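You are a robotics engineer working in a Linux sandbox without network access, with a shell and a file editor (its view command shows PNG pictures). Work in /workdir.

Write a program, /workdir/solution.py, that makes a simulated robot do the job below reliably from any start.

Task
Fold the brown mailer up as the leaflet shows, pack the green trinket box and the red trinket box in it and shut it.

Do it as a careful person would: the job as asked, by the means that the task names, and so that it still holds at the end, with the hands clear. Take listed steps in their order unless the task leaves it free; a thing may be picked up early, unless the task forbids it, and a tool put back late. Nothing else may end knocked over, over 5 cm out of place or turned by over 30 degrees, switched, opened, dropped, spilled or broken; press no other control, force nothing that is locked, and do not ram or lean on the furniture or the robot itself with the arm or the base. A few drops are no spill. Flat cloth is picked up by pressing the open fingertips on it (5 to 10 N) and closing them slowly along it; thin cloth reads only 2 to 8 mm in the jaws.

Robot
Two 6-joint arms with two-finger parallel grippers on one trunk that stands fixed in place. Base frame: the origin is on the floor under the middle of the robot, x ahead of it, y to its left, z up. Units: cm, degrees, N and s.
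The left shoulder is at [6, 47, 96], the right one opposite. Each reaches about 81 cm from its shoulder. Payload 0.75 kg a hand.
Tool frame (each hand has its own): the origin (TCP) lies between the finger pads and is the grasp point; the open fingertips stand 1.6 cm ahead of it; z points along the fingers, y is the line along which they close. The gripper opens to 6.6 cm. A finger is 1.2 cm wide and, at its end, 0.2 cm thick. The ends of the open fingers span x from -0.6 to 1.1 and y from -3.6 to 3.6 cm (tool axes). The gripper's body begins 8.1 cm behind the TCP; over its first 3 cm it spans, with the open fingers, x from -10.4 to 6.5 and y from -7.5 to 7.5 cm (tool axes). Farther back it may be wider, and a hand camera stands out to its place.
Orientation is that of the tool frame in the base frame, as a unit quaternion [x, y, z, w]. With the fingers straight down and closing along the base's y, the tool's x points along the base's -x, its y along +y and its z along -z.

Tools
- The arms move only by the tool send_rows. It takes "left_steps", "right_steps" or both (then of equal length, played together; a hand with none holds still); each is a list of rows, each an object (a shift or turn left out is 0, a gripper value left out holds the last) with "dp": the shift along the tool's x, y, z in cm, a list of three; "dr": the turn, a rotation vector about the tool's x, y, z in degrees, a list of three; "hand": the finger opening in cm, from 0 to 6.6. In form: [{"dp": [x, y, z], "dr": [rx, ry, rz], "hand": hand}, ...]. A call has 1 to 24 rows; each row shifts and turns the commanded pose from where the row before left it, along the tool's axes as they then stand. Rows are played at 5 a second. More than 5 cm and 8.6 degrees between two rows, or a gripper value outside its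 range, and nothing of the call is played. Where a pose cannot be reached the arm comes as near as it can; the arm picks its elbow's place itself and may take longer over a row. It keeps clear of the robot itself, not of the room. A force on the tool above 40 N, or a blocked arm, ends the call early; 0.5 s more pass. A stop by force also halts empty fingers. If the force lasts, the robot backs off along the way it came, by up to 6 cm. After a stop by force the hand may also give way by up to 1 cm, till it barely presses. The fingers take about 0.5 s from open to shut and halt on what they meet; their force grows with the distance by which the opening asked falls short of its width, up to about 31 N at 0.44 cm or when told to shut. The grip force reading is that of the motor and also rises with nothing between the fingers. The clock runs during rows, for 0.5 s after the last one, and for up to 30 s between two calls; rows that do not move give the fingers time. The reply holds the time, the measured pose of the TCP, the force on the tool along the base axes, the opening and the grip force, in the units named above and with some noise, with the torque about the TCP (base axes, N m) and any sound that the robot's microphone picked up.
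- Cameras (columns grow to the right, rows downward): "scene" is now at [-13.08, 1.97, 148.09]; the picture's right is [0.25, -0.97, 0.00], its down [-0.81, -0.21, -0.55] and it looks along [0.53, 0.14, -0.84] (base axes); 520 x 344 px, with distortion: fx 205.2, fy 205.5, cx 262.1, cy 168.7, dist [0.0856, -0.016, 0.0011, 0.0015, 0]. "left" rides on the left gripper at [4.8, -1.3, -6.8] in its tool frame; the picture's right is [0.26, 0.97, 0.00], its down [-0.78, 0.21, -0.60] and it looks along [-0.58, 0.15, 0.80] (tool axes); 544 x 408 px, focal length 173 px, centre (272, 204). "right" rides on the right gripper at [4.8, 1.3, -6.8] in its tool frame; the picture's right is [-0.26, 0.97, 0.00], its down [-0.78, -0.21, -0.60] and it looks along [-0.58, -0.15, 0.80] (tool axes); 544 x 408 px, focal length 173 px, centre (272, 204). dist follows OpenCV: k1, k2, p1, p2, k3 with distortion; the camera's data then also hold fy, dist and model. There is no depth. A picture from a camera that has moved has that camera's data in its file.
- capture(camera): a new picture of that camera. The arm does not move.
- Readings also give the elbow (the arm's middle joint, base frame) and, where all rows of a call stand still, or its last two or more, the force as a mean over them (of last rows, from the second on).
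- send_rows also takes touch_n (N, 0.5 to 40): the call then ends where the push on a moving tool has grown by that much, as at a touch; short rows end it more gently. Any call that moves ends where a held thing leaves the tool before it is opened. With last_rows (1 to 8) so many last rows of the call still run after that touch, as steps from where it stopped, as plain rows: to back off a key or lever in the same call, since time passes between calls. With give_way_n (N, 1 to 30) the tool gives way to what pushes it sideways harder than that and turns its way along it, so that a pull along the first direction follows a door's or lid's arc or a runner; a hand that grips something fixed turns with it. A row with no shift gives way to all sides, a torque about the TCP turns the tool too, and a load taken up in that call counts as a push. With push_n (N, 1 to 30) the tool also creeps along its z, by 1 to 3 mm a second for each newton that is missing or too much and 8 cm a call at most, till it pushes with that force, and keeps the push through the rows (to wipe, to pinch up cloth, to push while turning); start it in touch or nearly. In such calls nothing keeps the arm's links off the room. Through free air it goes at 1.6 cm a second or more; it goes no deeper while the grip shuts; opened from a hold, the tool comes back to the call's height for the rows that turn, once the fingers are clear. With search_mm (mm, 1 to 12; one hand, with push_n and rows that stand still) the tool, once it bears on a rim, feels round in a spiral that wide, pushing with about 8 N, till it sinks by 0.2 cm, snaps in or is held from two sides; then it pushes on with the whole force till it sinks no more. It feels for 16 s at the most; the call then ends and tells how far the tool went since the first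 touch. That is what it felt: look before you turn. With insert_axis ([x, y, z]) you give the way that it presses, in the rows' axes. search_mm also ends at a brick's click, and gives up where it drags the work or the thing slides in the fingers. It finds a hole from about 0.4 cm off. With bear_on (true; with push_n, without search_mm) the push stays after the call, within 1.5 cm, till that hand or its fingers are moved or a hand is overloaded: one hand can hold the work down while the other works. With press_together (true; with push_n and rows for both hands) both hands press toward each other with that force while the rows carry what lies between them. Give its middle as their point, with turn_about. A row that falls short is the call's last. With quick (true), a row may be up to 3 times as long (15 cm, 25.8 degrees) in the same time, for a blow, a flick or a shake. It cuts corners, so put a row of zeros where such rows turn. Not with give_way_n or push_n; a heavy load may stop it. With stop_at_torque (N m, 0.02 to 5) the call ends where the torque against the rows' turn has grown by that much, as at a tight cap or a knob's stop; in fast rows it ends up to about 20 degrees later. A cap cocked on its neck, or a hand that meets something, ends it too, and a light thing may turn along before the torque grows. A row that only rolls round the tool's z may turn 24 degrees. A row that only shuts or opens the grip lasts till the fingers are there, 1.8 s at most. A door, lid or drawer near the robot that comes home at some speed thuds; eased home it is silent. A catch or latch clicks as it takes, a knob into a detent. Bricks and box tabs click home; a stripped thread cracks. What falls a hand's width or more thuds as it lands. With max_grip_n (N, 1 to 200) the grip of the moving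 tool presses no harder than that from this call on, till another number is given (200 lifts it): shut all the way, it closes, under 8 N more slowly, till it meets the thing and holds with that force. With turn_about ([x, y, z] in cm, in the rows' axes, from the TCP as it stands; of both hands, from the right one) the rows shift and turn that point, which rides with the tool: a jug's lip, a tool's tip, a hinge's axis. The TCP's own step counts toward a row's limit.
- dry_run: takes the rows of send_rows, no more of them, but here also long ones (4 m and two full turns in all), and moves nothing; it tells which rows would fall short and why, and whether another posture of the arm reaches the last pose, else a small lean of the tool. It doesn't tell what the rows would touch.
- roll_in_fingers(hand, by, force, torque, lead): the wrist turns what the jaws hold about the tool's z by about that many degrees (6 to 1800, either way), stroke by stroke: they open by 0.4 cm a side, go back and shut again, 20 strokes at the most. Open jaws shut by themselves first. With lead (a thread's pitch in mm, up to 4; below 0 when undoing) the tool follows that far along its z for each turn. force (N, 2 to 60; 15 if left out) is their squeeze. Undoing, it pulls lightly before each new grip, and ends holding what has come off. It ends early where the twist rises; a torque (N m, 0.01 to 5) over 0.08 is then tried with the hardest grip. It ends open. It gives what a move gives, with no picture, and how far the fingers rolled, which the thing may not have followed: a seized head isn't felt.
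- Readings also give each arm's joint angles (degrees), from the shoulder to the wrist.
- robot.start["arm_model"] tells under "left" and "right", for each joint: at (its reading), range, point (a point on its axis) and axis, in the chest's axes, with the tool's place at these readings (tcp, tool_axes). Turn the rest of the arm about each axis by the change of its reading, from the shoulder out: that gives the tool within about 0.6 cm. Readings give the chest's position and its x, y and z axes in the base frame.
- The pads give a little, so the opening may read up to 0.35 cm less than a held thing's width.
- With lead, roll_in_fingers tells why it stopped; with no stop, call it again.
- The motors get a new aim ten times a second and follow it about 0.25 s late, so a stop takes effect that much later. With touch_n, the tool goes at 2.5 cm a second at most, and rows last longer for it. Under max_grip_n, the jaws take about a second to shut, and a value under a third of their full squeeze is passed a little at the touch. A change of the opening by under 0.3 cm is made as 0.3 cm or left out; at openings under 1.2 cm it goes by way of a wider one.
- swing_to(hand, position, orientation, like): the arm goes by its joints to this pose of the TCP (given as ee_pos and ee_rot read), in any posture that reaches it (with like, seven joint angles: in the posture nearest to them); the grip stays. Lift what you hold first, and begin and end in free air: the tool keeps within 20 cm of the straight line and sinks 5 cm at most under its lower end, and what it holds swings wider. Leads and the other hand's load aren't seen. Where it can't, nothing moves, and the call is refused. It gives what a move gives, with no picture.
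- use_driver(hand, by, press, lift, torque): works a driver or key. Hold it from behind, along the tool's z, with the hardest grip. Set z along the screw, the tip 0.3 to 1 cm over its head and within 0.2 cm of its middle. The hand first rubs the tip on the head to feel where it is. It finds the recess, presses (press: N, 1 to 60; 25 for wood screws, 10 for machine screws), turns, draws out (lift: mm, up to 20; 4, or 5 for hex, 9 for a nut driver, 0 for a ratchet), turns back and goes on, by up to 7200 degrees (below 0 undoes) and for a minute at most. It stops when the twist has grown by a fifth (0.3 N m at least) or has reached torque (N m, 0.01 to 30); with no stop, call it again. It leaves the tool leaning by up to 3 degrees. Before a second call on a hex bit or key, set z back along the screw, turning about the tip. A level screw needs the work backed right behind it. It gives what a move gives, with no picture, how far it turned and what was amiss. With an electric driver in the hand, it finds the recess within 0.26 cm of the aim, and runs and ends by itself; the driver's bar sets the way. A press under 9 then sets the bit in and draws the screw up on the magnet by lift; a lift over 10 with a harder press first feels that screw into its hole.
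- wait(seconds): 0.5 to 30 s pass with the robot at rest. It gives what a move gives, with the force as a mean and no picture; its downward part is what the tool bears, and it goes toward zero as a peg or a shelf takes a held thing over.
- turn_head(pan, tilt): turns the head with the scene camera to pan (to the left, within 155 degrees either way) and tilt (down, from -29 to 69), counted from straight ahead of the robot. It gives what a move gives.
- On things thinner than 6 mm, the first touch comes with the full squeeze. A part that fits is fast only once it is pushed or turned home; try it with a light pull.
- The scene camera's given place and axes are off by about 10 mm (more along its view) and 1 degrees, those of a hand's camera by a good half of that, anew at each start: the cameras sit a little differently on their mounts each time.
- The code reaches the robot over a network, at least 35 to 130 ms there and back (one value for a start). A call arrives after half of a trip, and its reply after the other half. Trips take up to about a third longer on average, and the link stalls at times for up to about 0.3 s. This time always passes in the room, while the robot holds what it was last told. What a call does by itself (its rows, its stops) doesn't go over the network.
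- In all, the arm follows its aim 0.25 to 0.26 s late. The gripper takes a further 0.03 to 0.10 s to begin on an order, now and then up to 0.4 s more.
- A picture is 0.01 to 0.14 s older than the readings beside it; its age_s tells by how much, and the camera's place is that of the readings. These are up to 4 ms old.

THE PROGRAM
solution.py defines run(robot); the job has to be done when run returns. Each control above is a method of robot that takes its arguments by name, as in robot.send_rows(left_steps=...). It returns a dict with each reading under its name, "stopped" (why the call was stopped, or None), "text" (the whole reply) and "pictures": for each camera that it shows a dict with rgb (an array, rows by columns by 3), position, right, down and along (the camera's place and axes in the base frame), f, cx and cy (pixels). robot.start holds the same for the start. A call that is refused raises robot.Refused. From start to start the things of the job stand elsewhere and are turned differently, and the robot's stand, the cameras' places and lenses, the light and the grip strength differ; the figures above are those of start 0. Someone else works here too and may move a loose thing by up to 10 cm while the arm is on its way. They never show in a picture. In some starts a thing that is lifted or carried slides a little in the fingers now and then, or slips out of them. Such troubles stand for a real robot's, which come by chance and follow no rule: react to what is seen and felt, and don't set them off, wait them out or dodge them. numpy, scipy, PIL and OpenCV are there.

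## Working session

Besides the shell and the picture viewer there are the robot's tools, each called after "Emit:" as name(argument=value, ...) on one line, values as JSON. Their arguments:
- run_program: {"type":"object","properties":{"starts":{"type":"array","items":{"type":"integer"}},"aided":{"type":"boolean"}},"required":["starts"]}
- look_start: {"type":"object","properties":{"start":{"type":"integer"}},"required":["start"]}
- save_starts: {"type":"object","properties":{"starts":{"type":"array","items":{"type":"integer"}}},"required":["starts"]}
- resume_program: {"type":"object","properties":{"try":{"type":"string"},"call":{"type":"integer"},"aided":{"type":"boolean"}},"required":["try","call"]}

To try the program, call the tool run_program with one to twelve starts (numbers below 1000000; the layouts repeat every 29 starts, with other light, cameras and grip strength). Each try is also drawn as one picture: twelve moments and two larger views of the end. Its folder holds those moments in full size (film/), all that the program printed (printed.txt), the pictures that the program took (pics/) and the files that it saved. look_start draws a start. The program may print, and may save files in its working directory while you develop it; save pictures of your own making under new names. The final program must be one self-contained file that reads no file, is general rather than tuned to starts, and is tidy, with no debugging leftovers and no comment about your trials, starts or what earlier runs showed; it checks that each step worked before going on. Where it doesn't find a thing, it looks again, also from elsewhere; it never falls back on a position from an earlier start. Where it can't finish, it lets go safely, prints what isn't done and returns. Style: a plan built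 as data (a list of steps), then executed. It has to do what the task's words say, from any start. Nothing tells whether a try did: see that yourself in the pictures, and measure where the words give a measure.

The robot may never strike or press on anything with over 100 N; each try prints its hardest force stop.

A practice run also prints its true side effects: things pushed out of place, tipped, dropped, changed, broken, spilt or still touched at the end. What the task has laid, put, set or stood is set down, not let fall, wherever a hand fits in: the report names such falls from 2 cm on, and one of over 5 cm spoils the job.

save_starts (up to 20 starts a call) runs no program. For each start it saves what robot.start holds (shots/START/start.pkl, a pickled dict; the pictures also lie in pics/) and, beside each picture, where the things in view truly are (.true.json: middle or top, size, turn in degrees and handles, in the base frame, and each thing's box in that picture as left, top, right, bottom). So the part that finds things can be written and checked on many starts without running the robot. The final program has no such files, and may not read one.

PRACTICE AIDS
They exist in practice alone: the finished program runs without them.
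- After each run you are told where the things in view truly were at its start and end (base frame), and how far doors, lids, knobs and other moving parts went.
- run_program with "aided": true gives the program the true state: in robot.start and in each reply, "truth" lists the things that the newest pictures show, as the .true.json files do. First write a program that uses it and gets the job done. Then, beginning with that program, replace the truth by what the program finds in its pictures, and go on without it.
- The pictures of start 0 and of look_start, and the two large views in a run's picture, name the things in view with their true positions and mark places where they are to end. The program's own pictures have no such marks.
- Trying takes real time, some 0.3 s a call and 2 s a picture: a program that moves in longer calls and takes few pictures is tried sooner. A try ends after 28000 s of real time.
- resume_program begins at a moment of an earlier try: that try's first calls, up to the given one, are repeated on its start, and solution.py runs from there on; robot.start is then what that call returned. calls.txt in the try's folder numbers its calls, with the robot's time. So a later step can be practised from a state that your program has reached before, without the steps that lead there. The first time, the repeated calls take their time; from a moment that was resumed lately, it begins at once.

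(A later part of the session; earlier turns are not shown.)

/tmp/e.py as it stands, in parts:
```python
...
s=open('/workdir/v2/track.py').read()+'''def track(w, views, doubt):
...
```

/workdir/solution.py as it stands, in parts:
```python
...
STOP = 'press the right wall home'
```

Emit:
run_program(starts=[0,4,9,7], aided=true)

```text
start 0: the program ran to its end; ended at 180 s after 99 calls; force stops 0; side effects: none; picture: runs/052_start0/film.png
truly, at the start (base frame, cm): brown mailer middle [32.0, 15.4, 74.1], turned -67.0 degrees; green trinket box middle [59.3, -14.6, 75.7], turned 26.0 degrees; brown mailer inside top [32.4, 15.5, 74.3], turned -67.0 degrees; red trinket box middle [66.0, -11.3, 75.7], turned 26.0 degrees; brown mailer back wall middle [39.7, 18.6, 74.1], turned to -0.0 degrees (shut 90.0, open 0.0); brown mailer left back ear middle [35.4, 28.2, 74.1], turned to 0.0 degrees (shut 90.0, open 0.0); brown mailer left outer wall middle [27.7, 25.5, 74.1], turned to -0.0 degrees (shut 90.0, open 0.0); brown mailer lid middle [47.2, 21.8, 74.1], turned to -0.0 degrees (shut 90.0, open 0.0); brown mailer left wall top middle [26.5, 28.2, 74.1], turned to 0.0 degrees (shut 90.0, open 0.0); brown mailer left lid wing middle [43.7, 30.3, 74.1], turned to 0.0 degrees (shut 90.0, open 0.0); brown mailer right back ear middle [43.7, 8.9, 74.1], turned to 0.0 degrees (shut 90.0, open 0.0); brown mailer front wall middle [24.4, 12.1, 74.1], turned to 0.0 degrees (shut 90.0, open 0.0); brown mailer left inner wall middle [25.4, 30.9, 74.1], turned to 0.0 degrees (shut 90.0, open 0.0); brown mailer right outer wall middle [36.4, 5.3, 74.1], turned to -0.0 degrees (shut 90.0, open 0.0); brown mailer right lid wing middle [50.9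, 13.5, 74.1], turned to 0.0 degrees (shut 90.0, open 0.0); brown mailer right wall top middle [37.5, 2.5, 74.1], turned to 0.0 degrees (shut 90.0, open 0.0)
truly, at the end (base frame, cm): brown mailer middle [39.0, 10.8, 74.1], turned -67.0 degrees; green trinket box middle [59.3, -14.6, 75.7], turned 26.0 degrees; brown mailer inside top [39.3, 10.9, 74.3], turned -67.0 degrees; red trinket box middle [66.0, -11.3, 75.7], turned 26.0 degrees; brown mailer back wall middle [46.7, 13.9, 74.2], turned to 0.0 degrees (shut 90.0, open 0.0); brown mailer front wall middle [31.3, 7.6, 74.2], turned to 0.0 degrees (shut 90.0, open 0.0); brown mailer right front ear middle [35.4, -2.0, 74.2], turned to 0.0 degrees (shut 90.0, open 0.0); brown mailer left outer wall middle [34.8, 20.9, 74.2], turned to 0.8 degrees (shut 90.0, open 0.0); brown mailer right outer wall middle [43.2, 0.6, 74.2], turned to 0.1 degrees (shut 90.0, open 0.0); brown mailer left back ear middle [42.5, 23.6, 74.2], turned to 0.5 degrees (shut 90.0, open 0.0); brown mailer right back ear middle [50.5, 4.2, 74.2], turned to 0.2 degrees (shut 90.0, open 0.0); brown mailer right wall top middle [44.3, -2.2, 74.2], turned to -0.1 degrees (shut 90.0, open 0.0); brown mailer left wall top middle [33.6, 23.7, 74.2], turned to 0.6 degrees (shut 90.0, open 0.0); brown mailer lid middle [54.2, 17.1, 74.2], turned to -0.0 degrees (shut 90.0, open 0.0); brown mailer left front ear middle [27.4, 17.3, 74.2], turned to 0.5 degrees (shut 90.0, open 0.0); brown mailer right inner wall middle [45.5, -4.9, 74.2], turned to -0.0 degrees (shut 90.0, open 0.0)
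truly, parts that move: brown mailer back wall turns from 90 (shut) to 0 (open) degrees: -0 at the start, -0 to 0.2 on the way, 0 at the end; brown mailer left back ear turns from 90 (shut) to 0 (open) degrees: 0 at the start, 0 to 0.5 on the way, 0.5 at the end; brown mailer left outer wall turns from 90 (shut) to 0 (open) degrees: -0 at the start, -0.1 to 0.9 on the way, 0.8 at the end; brown mailer lid turns from 90 (shut) to 0 (open) degrees: -0 at the start, -0.1 to -0 on the way, -0 at the end; brown mailer left wall top turns from 90 (shut) to 0 (open) degrees: 0 at the start, 0 to 0.8 on the way, 0.6 at the end; brown mailer left lid wing turns from 90 (shut) to 0 (open) degrees: 0 at the start, 0 to 0.1 on the way, 0.1 at the end; brown mailer right back ear turns from 90 (shut) to 0 (open) degrees: 0 at the start, 0 to 0.2 on the way, 0.2 at the end; brown mailer front wall turns from 90 (shut) to 0 (open) degrees: 0 at the start, 0 to 0.5 on the way, 0 at the end

start 4: the program ran to its end; ended at 883 s after 588 calls; force stops 0; side effects: none; picture: runs/052_start4/film.png
truly, at the start (base frame, cm): brown mailer middle [36.8, 13.6, 74.1], turned -76.0 degrees; green trinket box middle [57.3, -11.4, 75.7], turned 76.0 degrees; brown mailer inside top [37.2, 13.7, 74.3], turned -76.0 degrees; red trinket box middle [59.2, -4.3, 75.7], turned 76.0 degrees; brown mailer front wall middle [28.8, 11.6, 74.1], turned to 0.0 degrees (shut 90.0, open 0.0); brown mailer left front ear middle [26.4, 21.8, 74.1], turned to -0.0 degrees (shut 90.0, open 0.0); brown mailer left outer wall middle [34.2, 24.3, 74.1], turned to -0.0 degrees (shut 90.0, open 0.0); brown mailer left wall top middle [33.5, 27.2, 74.1], turned to 0.0 degrees (shut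 90.0, open 0.0); brown mailer left inner wall middle [32.8, 30.0, 74.1], turned to 0.0 degrees (shut 90.0, open 0.0); brown mailer back wall middle [44.9, 15.6, 74.1], turned to -0.0 degrees (shut 90.0, open 0.0); brown mailer left back ear middle [42.3, 25.7, 74.1], turned to 0.0 degrees (shut 90.0, open 0.0); brown mailer right front ear middle [31.4, 1.5, 74.1], turned to -0.0 degrees (shut 90.0, open 0.0); brown mailer right outer wall middle [39.5, 2.9, 74.1], turned to -0.0 degrees (shut 90.0, open 0.0); brown mailer right wall top middle [40.2, 0.0, 74.1], turned to 0.0 degrees (shut 90.0, open 0.0); brown mailer right back ear middle [47.3, 5.4, 74.1], turned to 0.0 degrees (shut 90.0, open 0.0); brown mailer lid middle [52.8, 17.5, 74.1], turned to -0.0 degrees (shut 90.0, open 0.0)
truly, at the end (base frame, cm): brown mailer middle [35.4, 5.7, 74.2], turned -104.0 degrees; green trinket box middle [57.3, -11.4, 75.7], turned 76.0 degrees; brown mailer inside top [35.8, 5.6, 74.3], turned -104.0 degrees; brown mailer front wall middle [29.5, 7.2, 76.7], turned to 80.7 degrees (shut 90.0, open 0.0); brown mailer right front ear middle [29.9, -1.2, 77.0], turned to 88.0 degrees (shut 90.0, open 0.0); brown mailer left front ear middle [33.9, 14.4, 77.0], turned to 88.6 degrees (shut 90.0, open 0.0); brown mailer back wall middle [43.1, 3.8, 75.5], turned to 31.1 degrees (shut 90.0, open 0.0); brown mailer right inner wall middle [31.4, -10.3, 76.2], turned to -0.2 degrees (shut 90.0, open 0.0); brown mailer right back ear middle [39.8, -3.6, 77.6], turned to 90.5 degrees (shut 90.0, open 0.0); brown mailer left back ear middle [43.7, 12.0, 77.6], turned to 86.3 degrees (shut 90.0, open 0.0); brown mailer right outer wall middle [32.7, -4.9, 74.5], turned to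 7.3 degrees (shut 90.0, open 0.0); brown mailer right wall top middle [32.0, -7.8, 75.0], turned to 18.1 degrees (shut 90.0, open 0.0); brown mailer left outer wall middle [38.1, 16.4, 74.2], turned to 0.2 degrees (shut 90.0, open 0.0); brown mailer left wall top middle [38.8, 19.3, 74.2], turned to -0.2 degrees (shut 90.0, open 0.0); brown mailer lid middle [49.9, 2.1, 79.7], turned to -0.6 degrees (shut 90.0, open 0.0); brown mailer right lid wing middle [47.8, -6.8, 79.7], turned to 0.1 degrees (shut 90.0, open 0.0)
truly, parts that move: brown mailer front wall turns from 90 (shut) to 0 (open) degrees: 0 at the start, 0 to 149.4 on the way, 80.7 at the end; brown mailer left front ear turns from 90 (shut) to 0 (open) degrees: -0 at the start, -34.4 to 169 on the way, 88.6 at the end; brown mailer left outer wall turns from 90 (shut) to 0 (open) degrees: -0 at the start, -0 to 0.4 on the way, 0.2 at the end; brown mailer left wall top turns from 90 (shut) to 0 (open) degrees: 0 at the start, -0.2 to 0 on the way, -0.2 at the end; brown mailer left inner wall turns from 90 (shut) to 0 (open) degrees: 0 at the start, -0.1 to 0 on the way, -0.1 at the end; brown mailer back wall turns from 90 (shut) to 0 (open) degrees: -0 at the start, -0.1 to 92.4 on the way, 31.1 at the end; brown mailer left back ear turns from 90 (shut) to 0 (open) degrees: 0 at the start, 0 to 172 on the way, 86.3 at the end; brown mailer right front ear turns from 90 (shut) to 0 (open) degrees: -0 at the start, -34.4 to 172 on the way, 88 at the end

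start 9: the program ran to its end; ended at 727 s after 442 calls; force stops 0; side effects: none; picture: runs/052_start9/film.png
truly, at the start (base frame, cm): brown mailer middle [33.7, 6.5, 74.1], turned -43.0 degrees; green trinket box middle [60.3, -10.7, 75.7], turned 89.0 degrees; brown mailer inside top [34.0, 6.8, 74.3], turned -43.0 degrees; red trinket box middle [60.4, -3.3, 75.7], turned 89.0 degrees; brown mailer right front ear middle [35.7, -6.7, 74.1], turned to -0.0 degrees (shut 90.0, open 0.0); brown mailer right inner wall middle [46.0, -5.2, 74.1], turned to 0.0 degrees (shut 90.0, open 0.0); brown mailer right wall top middle [43.8, -3.2, 74.1], turned to 0.0 degrees (shut 90.0, open 0.0); brown mailer right outer wall middle [41.7, -1.1, 74.1], turned to -0.0 degrees (shut 90.0, open 0.0); brown mailer front wall middle [28.0, 0.5, 74.1], turned to -0.0 degrees (shut 90.0, open 0.0); brown mailer left outer wall middle [25.7, 14.0, 74.1], turned to -0.0 degrees (shut 90.0, open 0.0); brown mailer left wall top middle [23.5, 16.1, 74.1], turned to 0.0 degrees (shut 90.0, open 0.0); brown mailer left front ear middle [20.5, 7.7, 74.1], turned to -0.0 degrees (shut 90.0, open 0.0); brown mailer left inner wall middle [21.4, 18.1, 74.1], turned to 0.0 degrees (shut 90.0, open 0.0); brown mailer left back ear middle [31.7, 19.6, 74.1], turned to 0.0 degrees (shut 90.0, open 0.0); brown mailer back wall middle [39.4, 12.5, 74.1], turned to -0.0 degrees (shut 90.0, open 0.0); goods board middle [60.4, -7.0, 74.3], turned 89.0 degrees
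truly, at the end (base frame, cm): brown mailer middle [35.5, 6.5, 74.2], turned -92.0 degrees; green trinket box middle [60.3, -10.7, 75.7], turned 89.0 degrees; brown mailer inside top [35.9, 6.4, 74.3], turned -92.0 degrees; red trinket box middle [60.4, -3.3, 75.7], turned 89.0 degrees; brown mailer front wall middle [29.4, 6.6, 76.7], turned to 81.1 degrees (shut 90.0, open 0.0); brown mailer right front ear middle [31.6, -1.5, 77.0], turned to 87.5 degrees (shut 90.0, open 0.0); brown mailer left front ear middle [32.2, 14.6, 77.0], turned to 88.8 degrees (shut 90.0, open 0.0); brown mailer back wall middle [43.4, 6.2, 75.5], turned to 30.3 degrees (shut 90.0, open 0.0); brown mailer right inner wall middle [35.0, -10.1, 76.4], turned to -0.0 degrees (shut 90.0, open 0.0); brown mailer right back ear middle [41.8, -1.7, 77.6], turned to 91.5 degrees (shut 90.0, open 0.0); brown mailer left back ear middle [42.3, 14.4, 77.6], turned to 86.6 degrees (shut 90.0, open 0.0); brown mailer right outer wall middle [35.1, -4.5, 74.6], turned to 9.4 degrees (shut 90.0, open 0.0); brown mailer right wall top middle [35.1, -7.4, 75.2], turned to 16.3 degrees (shut 90.0, open 0.0); brown mailer left outer wall middle [35.8, 17.4, 74.2], turned to 0.1 degrees (shut 90.0, open 0.0); brown mailer left wall top middle [35.9, 20.4, 74.2], turned to -0.0 degrees (shut 90.0, open 0.0); brown mailer lid middle [50.5, 6.0, 79.6], turned to -0.5 degrees (shut 90.0, open 0.0)
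truly, parts that move: brown mailer right front ear turns from 90 (shut) to 0 (open) degrees: -0 at the start, -30.3 to 171.7 on the way, 87.5 at the end; brown mailer right inner wall turns from 90 (shut) to 0 (open) degrees: 0 at the start, 0 to 13.6 on the way, -0 at the end; brown mailer right wall top turns from 90 (shut) to 0 (open) degrees: 0 at the start, -0.1 to 42.1 on the way, 16.3 at the end; brown mailer right outer wall turns from 90 (shut) to 0 (open) degrees: -0 at the start, -0 to 32.7 on the way, 9.4 at the end; brown mailer front wall turns from 90 (shut) to 0 (open) degrees: -0 at the start, -0.1 to 148.2 on the way, 81.1 at the end; brown mailer left outer wall turns from 90 (shut) to 0 (open) degrees: -0 at the start, -0 to 0.2 on the way, 0.1 at the end; brown mailer left wall top turns from 90 (shut) to 0 (open) degrees: 0 at the start, 0 to 0 on the way, -0 at the end; brown mailer left front ear turns from 90 (shut) to 0 (open) degrees: -0 at the start, -30.3 to 167.2 on the way, 88.8 at the end

start 7: the program ran to its end; ended at 747 s after 452 calls; force stops 0; side effects: none; picture: runs/052_start7/film.png
truly, at the start (base frame, cm): brown mailer middle [32.6, 3.6, 74.1], turned -42.0 degrees; green trinket box middle [56.3, -11.3, 75.7], turned -50.0 degrees; brown mailer inside top [32.9, 3.9, 74.3], turned -42.0 degrees; red trinket box middle [61.1, -16.9, 75.7], turned -50.0 degrees; brown mailer left outer wall middle [24.4, 10.9, 74.1], turned to -0.0 degrees (shut 90.0, open 0.0); brown mailer left wall top middle [22.2, 12.9, 74.1], turned to 0.0 degrees (shut 90.0, open 0.0); brown mailer right front ear middle [35.0, -9.5, 74.1], turned to -0.0 degrees (shut 90.0, open 0.0); brown mailer left back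 ear middle [30.2, 16.7, 74.1], turned to 0.0 degrees (shut 90.0, open 0.0); brown mailer left front ear middle [19.4, 4.4, 74.1], turned to -0.0 degrees (shut 90.0, open 0.0); brown mailer left inner wall middle [20.0, 14.8, 74.1], turned to 0.0 degrees (shut 90.0, open 0.0); brown mailer back wall middle [38.1, 9.8, 74.1], turned to -0.0 degrees (shut 90.0, open 0.0); brown mailer front wall middle [27.1, -2.6, 74.1], turned to 0.0 degrees (shut 90.0, open 0.0); brown mailer right inner wall middle [45.3, -7.6, 74.1], turned to 0.0 degrees (shut 90.0, open 0.0); brown mailer right wall top middle [43.1, -5.7, 74.1], turned to 0.0 degrees (shut 90.0, open 0.0); brown mailer left lid wing middle [36.8, 22.0, 74.1], turned to 0.0 degrees (shut 90.0, open 0.0); brown mailer right outer wall middle [40.8, -3.7, 74.1], turned to -0.0 degrees (shut 90.0, open 0.0)
truly, at the end (base frame, cm): brown mailer middle [36.1, 2.9, 74.2], turned -80.0 degrees; green trinket box middle [56.3, -11.3, 75.7], turned -50.0 degrees; brown mailer inside top [36.5, 3.0, 74.3], turned -80.0 degrees; brown mailer front wall middle [30.2, 1.9, 76.7], turned to 82.1 degrees (shut 90.0, open 0.0); brown mailer left front ear middle [31.2, 10.2, 77.0], turned to 89.3 degrees (shut 90.0, open 0.0); brown mailer right front ear middle [34.0, -6.0, 77.0], turned to 80.3 degrees (shut 90.0, open 0.0); brown mailer back wall middle [44.0, 4.3, 75.4], turned to 27.7 degrees (shut 90.0, open 0.0); brown mailer right inner wall middle [38.9, -12.8, 77.7], turned to 5.7 degrees (shut 90.0, open 0.0); brown mailer right back ear middle [44.1, -3.7, 77.5], turned to 90.5 degrees (shut 90.0, open 0.0); brown mailer left back ear middle [41.3, 12.1, 77.5], turned to 87.1 degrees (shut 90.0, open 0.0); brown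 mailer right outer wall middle [38.0, -7.8, 74.9], turned to 16.1 degrees (shut 90.0, open 0.0); brown mailer right wall top middle [38.5, -10.6, 75.8], turned to 18.8 degrees (shut 90.0, open 0.0); brown mailer left outer wall middle [34.1, 13.8, 74.2], turned to 0.1 degrees (shut 90.0, open 0.0); brown mailer left wall top middle [33.6, 16.7, 74.2], turned to 0.2 degrees (shut 90.0, open 0.0); brown mailer lid middle [51.1, 5.6, 79.1], turned to -0.4 degrees (shut 90.0, open 0.0); brown mailer left inner wall middle [33.1, 19.6, 74.2], turned to -0.0 degrees (shut 90.0, open 0.0)
truly, parts that move: brown mailer left outer wall turns from 90 (shut) to 0 (open) degrees: -0 at the start, -0 to 0.2 on the way, 0.1 at the end; brown mailer left wall top turns from 90 (shut) to 0 (open) degrees: 0 at the start, 0 to 0.4 on the way, 0.2 at the end; brown mailer right front ear turns from 90 (shut) to 0 (open) degrees: -0 at the start, -35.3 to 169.9 on the way, 80.3 at the end; brown mailer left back ear turns from 90 (shut) to 0 (open) degrees: 0 at the start, 0 to 172 on the way, 87.1 at the end; brown mailer left front ear turns from 90 (shut) to 0 (open) degrees: -0 at the start, -35.3 to 172 on the way, 89.3 at the end; brown mailer left inner wall turns from 90 (shut) to 0 (open) degrees: 0 at the start, 0 to 0.1 on the way, -0 at the end; brown mailer back wall turns from 90 (shut) to 0 (open) degrees: -0 at the start, -0 to 92.4 on the way, 27.7 at the end; brown mailer front wall turns from 90 (shut) to 0 (open) degrees: 0 at the start, 0 to 149.6 on the way, 82.1 at the end
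```

```bash
cd /workdir; cat > s.sh <<'E'
#!/bin/bash
# summary of runs: s.sh 052
for d in /workdir/runs/$1*; do echo "--- $(basename $d)"; grep -E "^##|=>|TROUBLE|NOROOM|GIVE|END|STOP|MOVED|Error|OVERRIDE|mis |trinket|place" $d/out.txt | sed -E 's/ +/ /g; s/^## //; s/\| fit/|/' | awk '/^ ?=>/{print prev $0; prev=""; next} /^[a-z].* [0-9]+$/{if(prev)print prev; n=split($0,a," "); prev=a[n]" "a[1]" "a[3]" "a[4]; next} {if(prev)print prev; prev=""; print}' | cut -c1-${2:-190}; done
E
chmod +x s.sh; ./s.sh 052
```

```text
--- 052_start0
 mis [4, 37, 0] 1
 => |32.0 15.4 -67 | 0.0 0.0 0.0 [236, 238, 112] 
50 lift front wall
 place 40.5 9.5 -74.0 3.8
 => |39.0 10.6 -68 | 0.0 0.0 0.1 [242, 269, 128] 
75 lift front wall
GIVE UP there is no free way for the left arm
END calls 100 real 179 s cpu 23 s
--- 052_start4
 => |36.8 13.6 -76 | 0.0 0.0 0.0 [237, 242, 84] 
48 lift front wall
 place 39.0 9.5 -74.0 3.5
 => |39.6 10.1 -76 | -0.1 0.1 0.1 [259, 244, 57] 
70 lift front wall
 TROUBLE the finger missed the edge
 => |39.6 10.1 -76 | 0.1 0.0 0.0 [250, 234, 58] 
100 lift front wall
 TROUBLE the finger missed the edge
 => |39.6 10.1 -76 | 0.0 0.0 0.0 [247, 235, 53] 
128 lift front wall
 TROUBLE the finger missed the edge
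 => |39.5 10.2 -76 | 0.0 0.0 0.0 [254, 240, 58] 
157 lift front wall => F=8 |39.5 10.2 -76 | 0.0 0.0 0.1 [258, 238, 73] li-3 
193 lift front wall => F=32 |39.5 10.2 -76 | 0.1 0.0 -0.1 [259, 271, 73] 
230 raise front wall => F=80 lfe=-25 rfe=-25 |39.5 10.3 -76 | 0.0 0.0 0.0 [268, 248, 88] F+3 li-4 
271 lift back ear => F=80 lbe=23 lfe=-25 rfe=-25 |39.7 10.4 -76 | 0.1 -0.1 0.1 [269, 237, 84] li-5 
304 crease ear 304 => F=80 lbe=89 lfe=-25 rfe=-25 |39.7 10.4 -76 | 0.0 0.1 0.0 [267, 242, 81] li-5 ri-4 
338 raise back wall => B=35 F=80 lbe=87 lfe=-25 rfe=-25 |39.4 10.5 -74 | -0.1 0.1 -0.1 [226, 194, 94] lo+3 li-6 ri-4 
380 raise back wall => B=45 F=80 lbe=86 lfe=-25 rfe=-24 |39.4 10.6 -73 | 0.0 -0.1 0.0 [216, 176, 139] lo+4 li-7 rfe-4 ri-5 
423 fold right back
 place 36.0 5.0 -68.0 6.4
 place 36.0 5.0 -104.0 3.6
 => B=43 F=80 lbe=86 lfe=-25 rfe=-24 |36.8 5.2 -105 | -0.1 0.1 0.1 [159, 190, 148] lo+4 li-7 rfe-4 ro+3 ri-5 
442 fold right back => B=28 F=80 lbe=86 lfe=-25 rbe=91 rfe=-24 |36.8 5.2 -105 | 0.0 0.0 -0.2 [170, 217, 129] lo+4 rfe-3 ro+4 ri-6 
476 fold right front => B=30 F=79 lbe=86 lfe=-25 rbe=91 rfe=90 |36.0 5.6 -104 | 0.0 0.0 0.2 [177, 213, 96] lo+4 li-7 ri-5 
519 fold left front => B=31 F=81 lbe=86 lfe=89 rbe=90 rfe=88 |35.4 5.7 -104 | 0.0 0.1 -0.2 [199, 207, 93] li-6 ri-5 
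560 lift right side
GIVE UP there is no free way for the left arm
END calls 589 real 950 s cpu 121 s
--- 052_start7
 => |32.6 3.6 -42 | 0.0 0.0 0.0 [217, 211, 120] lbe-4 
50 lift front wall
 place 40.5 9.5 -74.0 3.7
 => |39.5 8.8 -69 | 0.1 0.0 0.1 [235, 266, 154] 
80 lift front wall
 TROUBLE the finger missed the edge
 => |39.5 8.8 -69 | 0.0 0.0 -0.1 [227, 251, 153] 
109 lift front wall => F=13 |39.5 8.8 -69 | 0.1 0.0 0.1 [274, 272, 193] 
142 raise front wall => F=82 lfe=-29 rfe=-29 |39.5 8.8 -69 | -0.1 0.0 0.0 [282, 284, 209] F+3 
183 lift back ear => F=82 lbe=19 lfe=-29 rfe=-29 |39.6 8.9 -69 | 0.0 0.0 -0.2 [271, 240, 228] ri-3 
217 crease ear 217 => F=81 lbe=89 lfe=-29 rfe=-29 |39.5 8.8 -69 | 0.0 0.0 0.1 [277, 250, 243] li-3 ri-3 
253 raise back wall => B=44 F=82 lbe=87 lfe=-29 rfe=-29 |39.4 8.8 -68 | -0.1 0.0 -0.1 [218, 189, 258] lo+3 li-4 ro+4 ri-5 
292 fold right back
 place 36.0 2.0 -80.0 7.0
 place 37.5 3.5 -80.0 4.3
 => B=43 F=82 lbe=87 lfe=-29 rfe=-29 |36.8 3.3 -80 | 0.0 0.0 -0.1 [207, 194, 268] lo+4 li-5 ro+3 
311 fold right back => B=26 F=82 lbe=87 lfe=-29 rbe=91 rfe=-29 |36.8 3.3 -80 | 0.1 0.0 0.0 [210, 220, 250] lo+4 ri-4 
343 fold right front => B=26 F=82 lbe=87 lfe=-29 rbe=91 rfe=90 |36.5 3.0 -80 | 0.0 0.0 0.0 [199, 213, 210] lo+3 li-5 ri-3 
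380 fold left front => B=28 F=82 lbe=87 lfe=89 rbe=91 rfe=80 |36.1 2.8 -80 | 0.0 0.0 0.1 [202, 231, 184] li-3 rfe+9 ri-4 
422 lift right side
GIVE UP there is no free way for the left arm
END calls 453 real 845 s cpu 106 s
--- 052_start9
 => |33.7 6.5 -43 | 0.0 0.0 0.0 [213, 196, 120] 
49 lift front wall
 place 39.0 9.5 -74.0 3.5
 => |39.0 9.3 -71 | 0.0 0.0 0.1 [223, 241, 148] 
73 lift front wall
 TROUBLE the finger missed the edge
 => |38.9 9.3 -71 | 0.0 0.0 0.0 [225, 246, 157] 
104 lift front wall => F=23 |39.0 9.3 -71 | 0.1 0.1 -0.1 [260, 256, 194] 
138 raise front wall => F=81 lfe=-21 rfe=-21 |39.0 9.3 -71 | -0.1 -0.1 0.2 [311, 226, 186] F+4 
173 lift back ear => F=80 lbe=22 lfe=-21 rfe=-21 |39.1 9.3 -71 | 0.1 0.0 -0.3 [247, 241, 231] 
202 crease ear 202 => F=80 lbe=89 lfe=-21 rfe=-21 |39.1 9.3 -71 | 0.0 0.1 0.0 [260, 245, 223] li-4 ri-3 
242 raise back wall => B=45 F=80 lbe=87 lfe=-21 rfe=-21 |39.0 9.3 -70 | -0.1 0.0 0.1 [207, 179, 233] lo+4 li-5 ri-3 
285 fold right back
 place 36.0 5.0 -68.0 6.4
 place 36.0 6.5 -92.0 3.6
 => B=44 F=81 lbe=87 lfe=-21 rfe=-21 |36.5 6.3 -92 | 0.0 0.1 -0.2 [180, 161, 238] lo+4 li-6 
304 fold right back => B=28 F=80 lbe=87 lfe=-21 rbe=92 rfe=-21 |36.5 6.3 -92 | 0.0 0.0 0.1 [163, 206, 246] lo+3 ri-4 
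337 fold right front => B=30 F=81 lbe=87 lfe=-21 rbe=92 rfe=90 |36.1 6.3 -92 | -0.1 0.0 0.0 [201, 191, 172] lo+4 li-7 ro+3 ri-4 
376 fold left front => B=30 F=81 lbe=87 lfe=89 rbe=92 rfe=88 |35.5 6.4 -92 | 0.0 0.0 0.0 [208, 190, 174] lo+3 li-6 ro+3 ri-4 
415 lift right side
GIVE UP there is no free way for the left arm
END calls 443 real 799 s cpu 100 s
```

```bash
cd /workdir && grep -A12 "lift the front wall off the table \(70\|100\|128\|157\|193\)" runs/052_start4/out.txt | grep -v "##\|=>\|glance" | cut -c1-150; tail -13 runs/052_start4/out.txt | cut -c1-150;  tail -12 runs/052_start0/out.txt | cut -c1-150
```

```text
  here 3.2
  plan right cost 2.7 gap 0.45 z[0.0 0.2 -1.0] x[1.0 0.0 0.0] hold [0.0 1.5 0.4] z[0.0 -0.5 -0.9]
    hold l78 [-0.1 1.5 0.5] e[0 0 0] F[4 2 22] o0.0 g26 
  plan right cost 2.3 gap 0.45 z[0.0 0.2 -1.0] x[1.0 0.0 0.0] 
    land r89 [2.2 -8.5 0.6] e[0 0 2] F[9 -8 8] o6.0 g2 
    touch r91 [2.2 -8.6 0.8] e[0 -1 2] F[5 -5 1] o0.0 g7 
  TROUBLE the finger missed the edge
  here 3.1
  plan right cost 2.7 gap 0.46 z[0.0 0.2 -1.0] x[1.0 0.0 0.0] hold [0.0 1.5 0.4] z[0.0 -0.5 -0.9]
    hold l107 [0.0 1.6 0.5] e[0 0 0] F[7 4 23] o0.0 g26 
  plan right cost 2.3 gap 0.46 z[0.0 0.2 -1.0] x[1.0 0.0 0.0] 
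    land r117 [2.2 -8.6 0.6] e[0 0 3] F[7 -5 6] o6.0 g0 
    touch r119 [2.0 -8.8 0.7] e[-2 -2 1] F[5 -4 2] o0.0 g6 
  TROUBLE the finger missed the edge
  here 3.2
  plan right cost 2.7 gap 0.46 z[0.0 0.2 -1.0] x[1.0 0.0 0.0] hold [0.0 1.5 0.4] z[0.0 -0.5 -0.9]
    hold l136 [-0.3 1.4 0.5] e[0 0 0] F[5 4 22] o0.0 g23 
  plan right cost 2.2 gap 0.47 z[0.0 0.2 -1.0] x[1.0 0.0 0.0] 
    land r147 [2.2 -8.6 0.6] e[0 0 2] F[4 -3 9] o6.0 g1 
    touch r149 [2.1 -8.5 0.8] e[-1 1 2] F[0 1 0] o0.0 g7 
  TROUBLE the finger missed the edge
  here 3.1
  plan right cost 2.7 gap 0.47 z[0.0 0.2 -1.0] x[1.0 0.0 0.0] hold [0.0 1.5 0.4] z[0.0 -0.5 -0.9]
    hold l166 [-0.2 1.4 0.5] e[0 0 0] F[5 2 23] o0.0 g24 
  plan right cost 2.2 gap 0.47 z[0.0 0.2 -1.0] x[1.0 0.0 0.0] 
    land r180 [2.3 -8.5 0.6] e[1 0 2] F[6 -5 8] o6.0 g0 
    touch r182 [2.3 -9.1 0.4] e[0 -6 -2] F[-1 -1 4] o3.7 g1 
    squeeze r183 [2.3 -9.1 0.4] e[0 -6 -2] F[3 -6 1] o3.7 g2 
    squeeze r184 [2.3 -9.2 0.4] e[0 -7 -2] F[-1 -9 1] o3.4 g5 
    squeeze r185 [2.3 -9.1 0.4] e[1 -6 -2] F[-5 -13 0] o3.5 g8 
    pry r186 [2.3 -8.5 2.9] e[1 -14 -12] F[7 -18 3] o3.5 g6 F=29
  plan right cost 2.7 gap 0.46 z[0.0 0.2 -1.0] x[1.0 0.0 0.0] hold [0.0 1.5 0.4] z[0.0 -0.5 -0.9]
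    hold l201 [-0.1 1.7 0.5] e[0 0 0] F[6 3 22] o0.0 g26 
  plan right cost 2.2 gap 0.47 z[0.0 0.2 -1.0] x[1.0 0.0 0.0] 
    land r215 [2.2 -8.4 0.6] e[0 1 3] F[5 -4 4] o6.0 g0 
    touch r217 [1.9 -8.9 0.6] e[-2 -5 -1] F[-1 0 0] o4.0 g1 
    squeeze r218 [2.0 -8.9 0.5] e[-2 -5 -1] F[2 -6 1] o4.0 g2 
    squeeze r219 [2.0 -8.9 0.5] e[-2 -5 -1] F[-4 -7 1] o3.8 g5 
    squeeze r220 [2.0 -8.8 0.7] e[-2 -4 0] F[5 -19 2] o3.9 g7 F=10
    pry r221 [2.9 -6.2 4.3] e[7 9 2] F[4 -10 1] o2.9 g1 F=68
## lift the right side flap off the table 560
  plan right cost 0.3 gap 1.00 z[-0.1 0.0 -1.0] x[0.0 -1.0 0.0] hold [1.0 -1.5 0.3] z[0.1 -0.2 -1.0]
    hold l571 [0.8 -1.7 0.2] e[0 0 0] F[2 3 24] o0.0 g26 
    glance  | fit 0.1 0.0 0.1 [20, 115, 75] ri-5 
  plan right cost 0.0 gap 1.00 z[-0.1 0.0 -1.0] x[0.0 -1.0 0.0] 
    land r580 [17.1 0.0 0.1] e[-1 0 -1] F[-1 1 2] o6.0 g0 
    touch r582 [17.1 0.1 0.1] e[0 0 0] F[0 1 1] o4.7 g1 
    squeeze r583 [17.2 0.1 0.1] e[2 0 0] F[5 -2 5] o4.3 g10 
    squeeze r584 [17.2 0.1 0.1] e[2 0 0] F[6 -1 6] o4.3 g4 ri=2
    squeeze r585 [17.2 0.0 0.1] e[2 0 1] F[10 0 2] o4.3 g4 
    pry r586 [12.1 0.1 8.4] e[2 1 -3] F[7 1 1] o2.8 g0 ri=14 ro=29 rt=45
GIVE UP there is no free way for the left arm
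END calls 589 real 950 s cpu 121 s
  plan right cost 2.8 gap 0.44 z[0.0 0.2 -1.0] x[1.0 0.0 0.0] hold [0.0 1.5 0.4] z[0.0 -0.5 -0.9]
    hold l83 [-0.2 1.4 0.6] e[0 0 0] F[6 2 22] o0.0 g24 
    glance  | fit 0.0 0.0 -0.1 [101, 209, 124] 
  plan right cost 2.3 gap 0.44 z[0.0 0.2 -1.0] x[1.0 0.0 0.0] 
    land r91 [2.1 -8.5 0.6] e[-1 0 3] F[2 -2 6] o6.0 g0 
    touch r93 [1.8 -9.2 0.5] e[-4 -7 -1] F[-1 -1 0] o3.2 g2 
    squeeze r94 [1.8 -9.2 0.5] e[-4 -7 -1] F[-1 -4 2] o3.2 g2 
    squeeze r95 [1.8 -9.3 0.5] e[-4 -8 -1] F[-3 -9 -1] o3.0 g4 
    squeeze r96 [1.8 -9.3 0.5] e[-3 -8 -1] F[2 -18 0] o3.0 g7 
    pry r97 [5.0 -4.6 4.4] e[28 25 2] F[4 -5 1] o0.0 g17  |39.0 10.7 -67
GIVE UP there is no free way for the left arm
END calls 100 real 179 s cpu 23 s
```

```bash
cd /workdir; ls; wc -l v2/*.py
```

```text
__pycache__
b.py
build.sh
dev
dev_ctx8
mk.py
pics
runs
s.sh
shots
solution.py
start0
v2
view
   127 v2/arm.py
    33 v2/base.py
    72 v2/calib.py
    11 v2/ed.py
   179 v2/fold.py
   121 v2/hold.py
    25 v2/kin.py
     7 v2/lib.py
    78 v2/lid.py
    40 v2/main.py
    85 v2/model.py
    50 v2/pack.py
   175 v2/plan.py
   122 v2/rec.py
    75 v2/scene.py
    75 v2/shift.py
   107 v2/sight.py
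    23 v2/steps.py
    13 v2/t_track.py
    51 v2/track.py
    40 v2/util.py
   103 v2/vision.py
  1612 total
```

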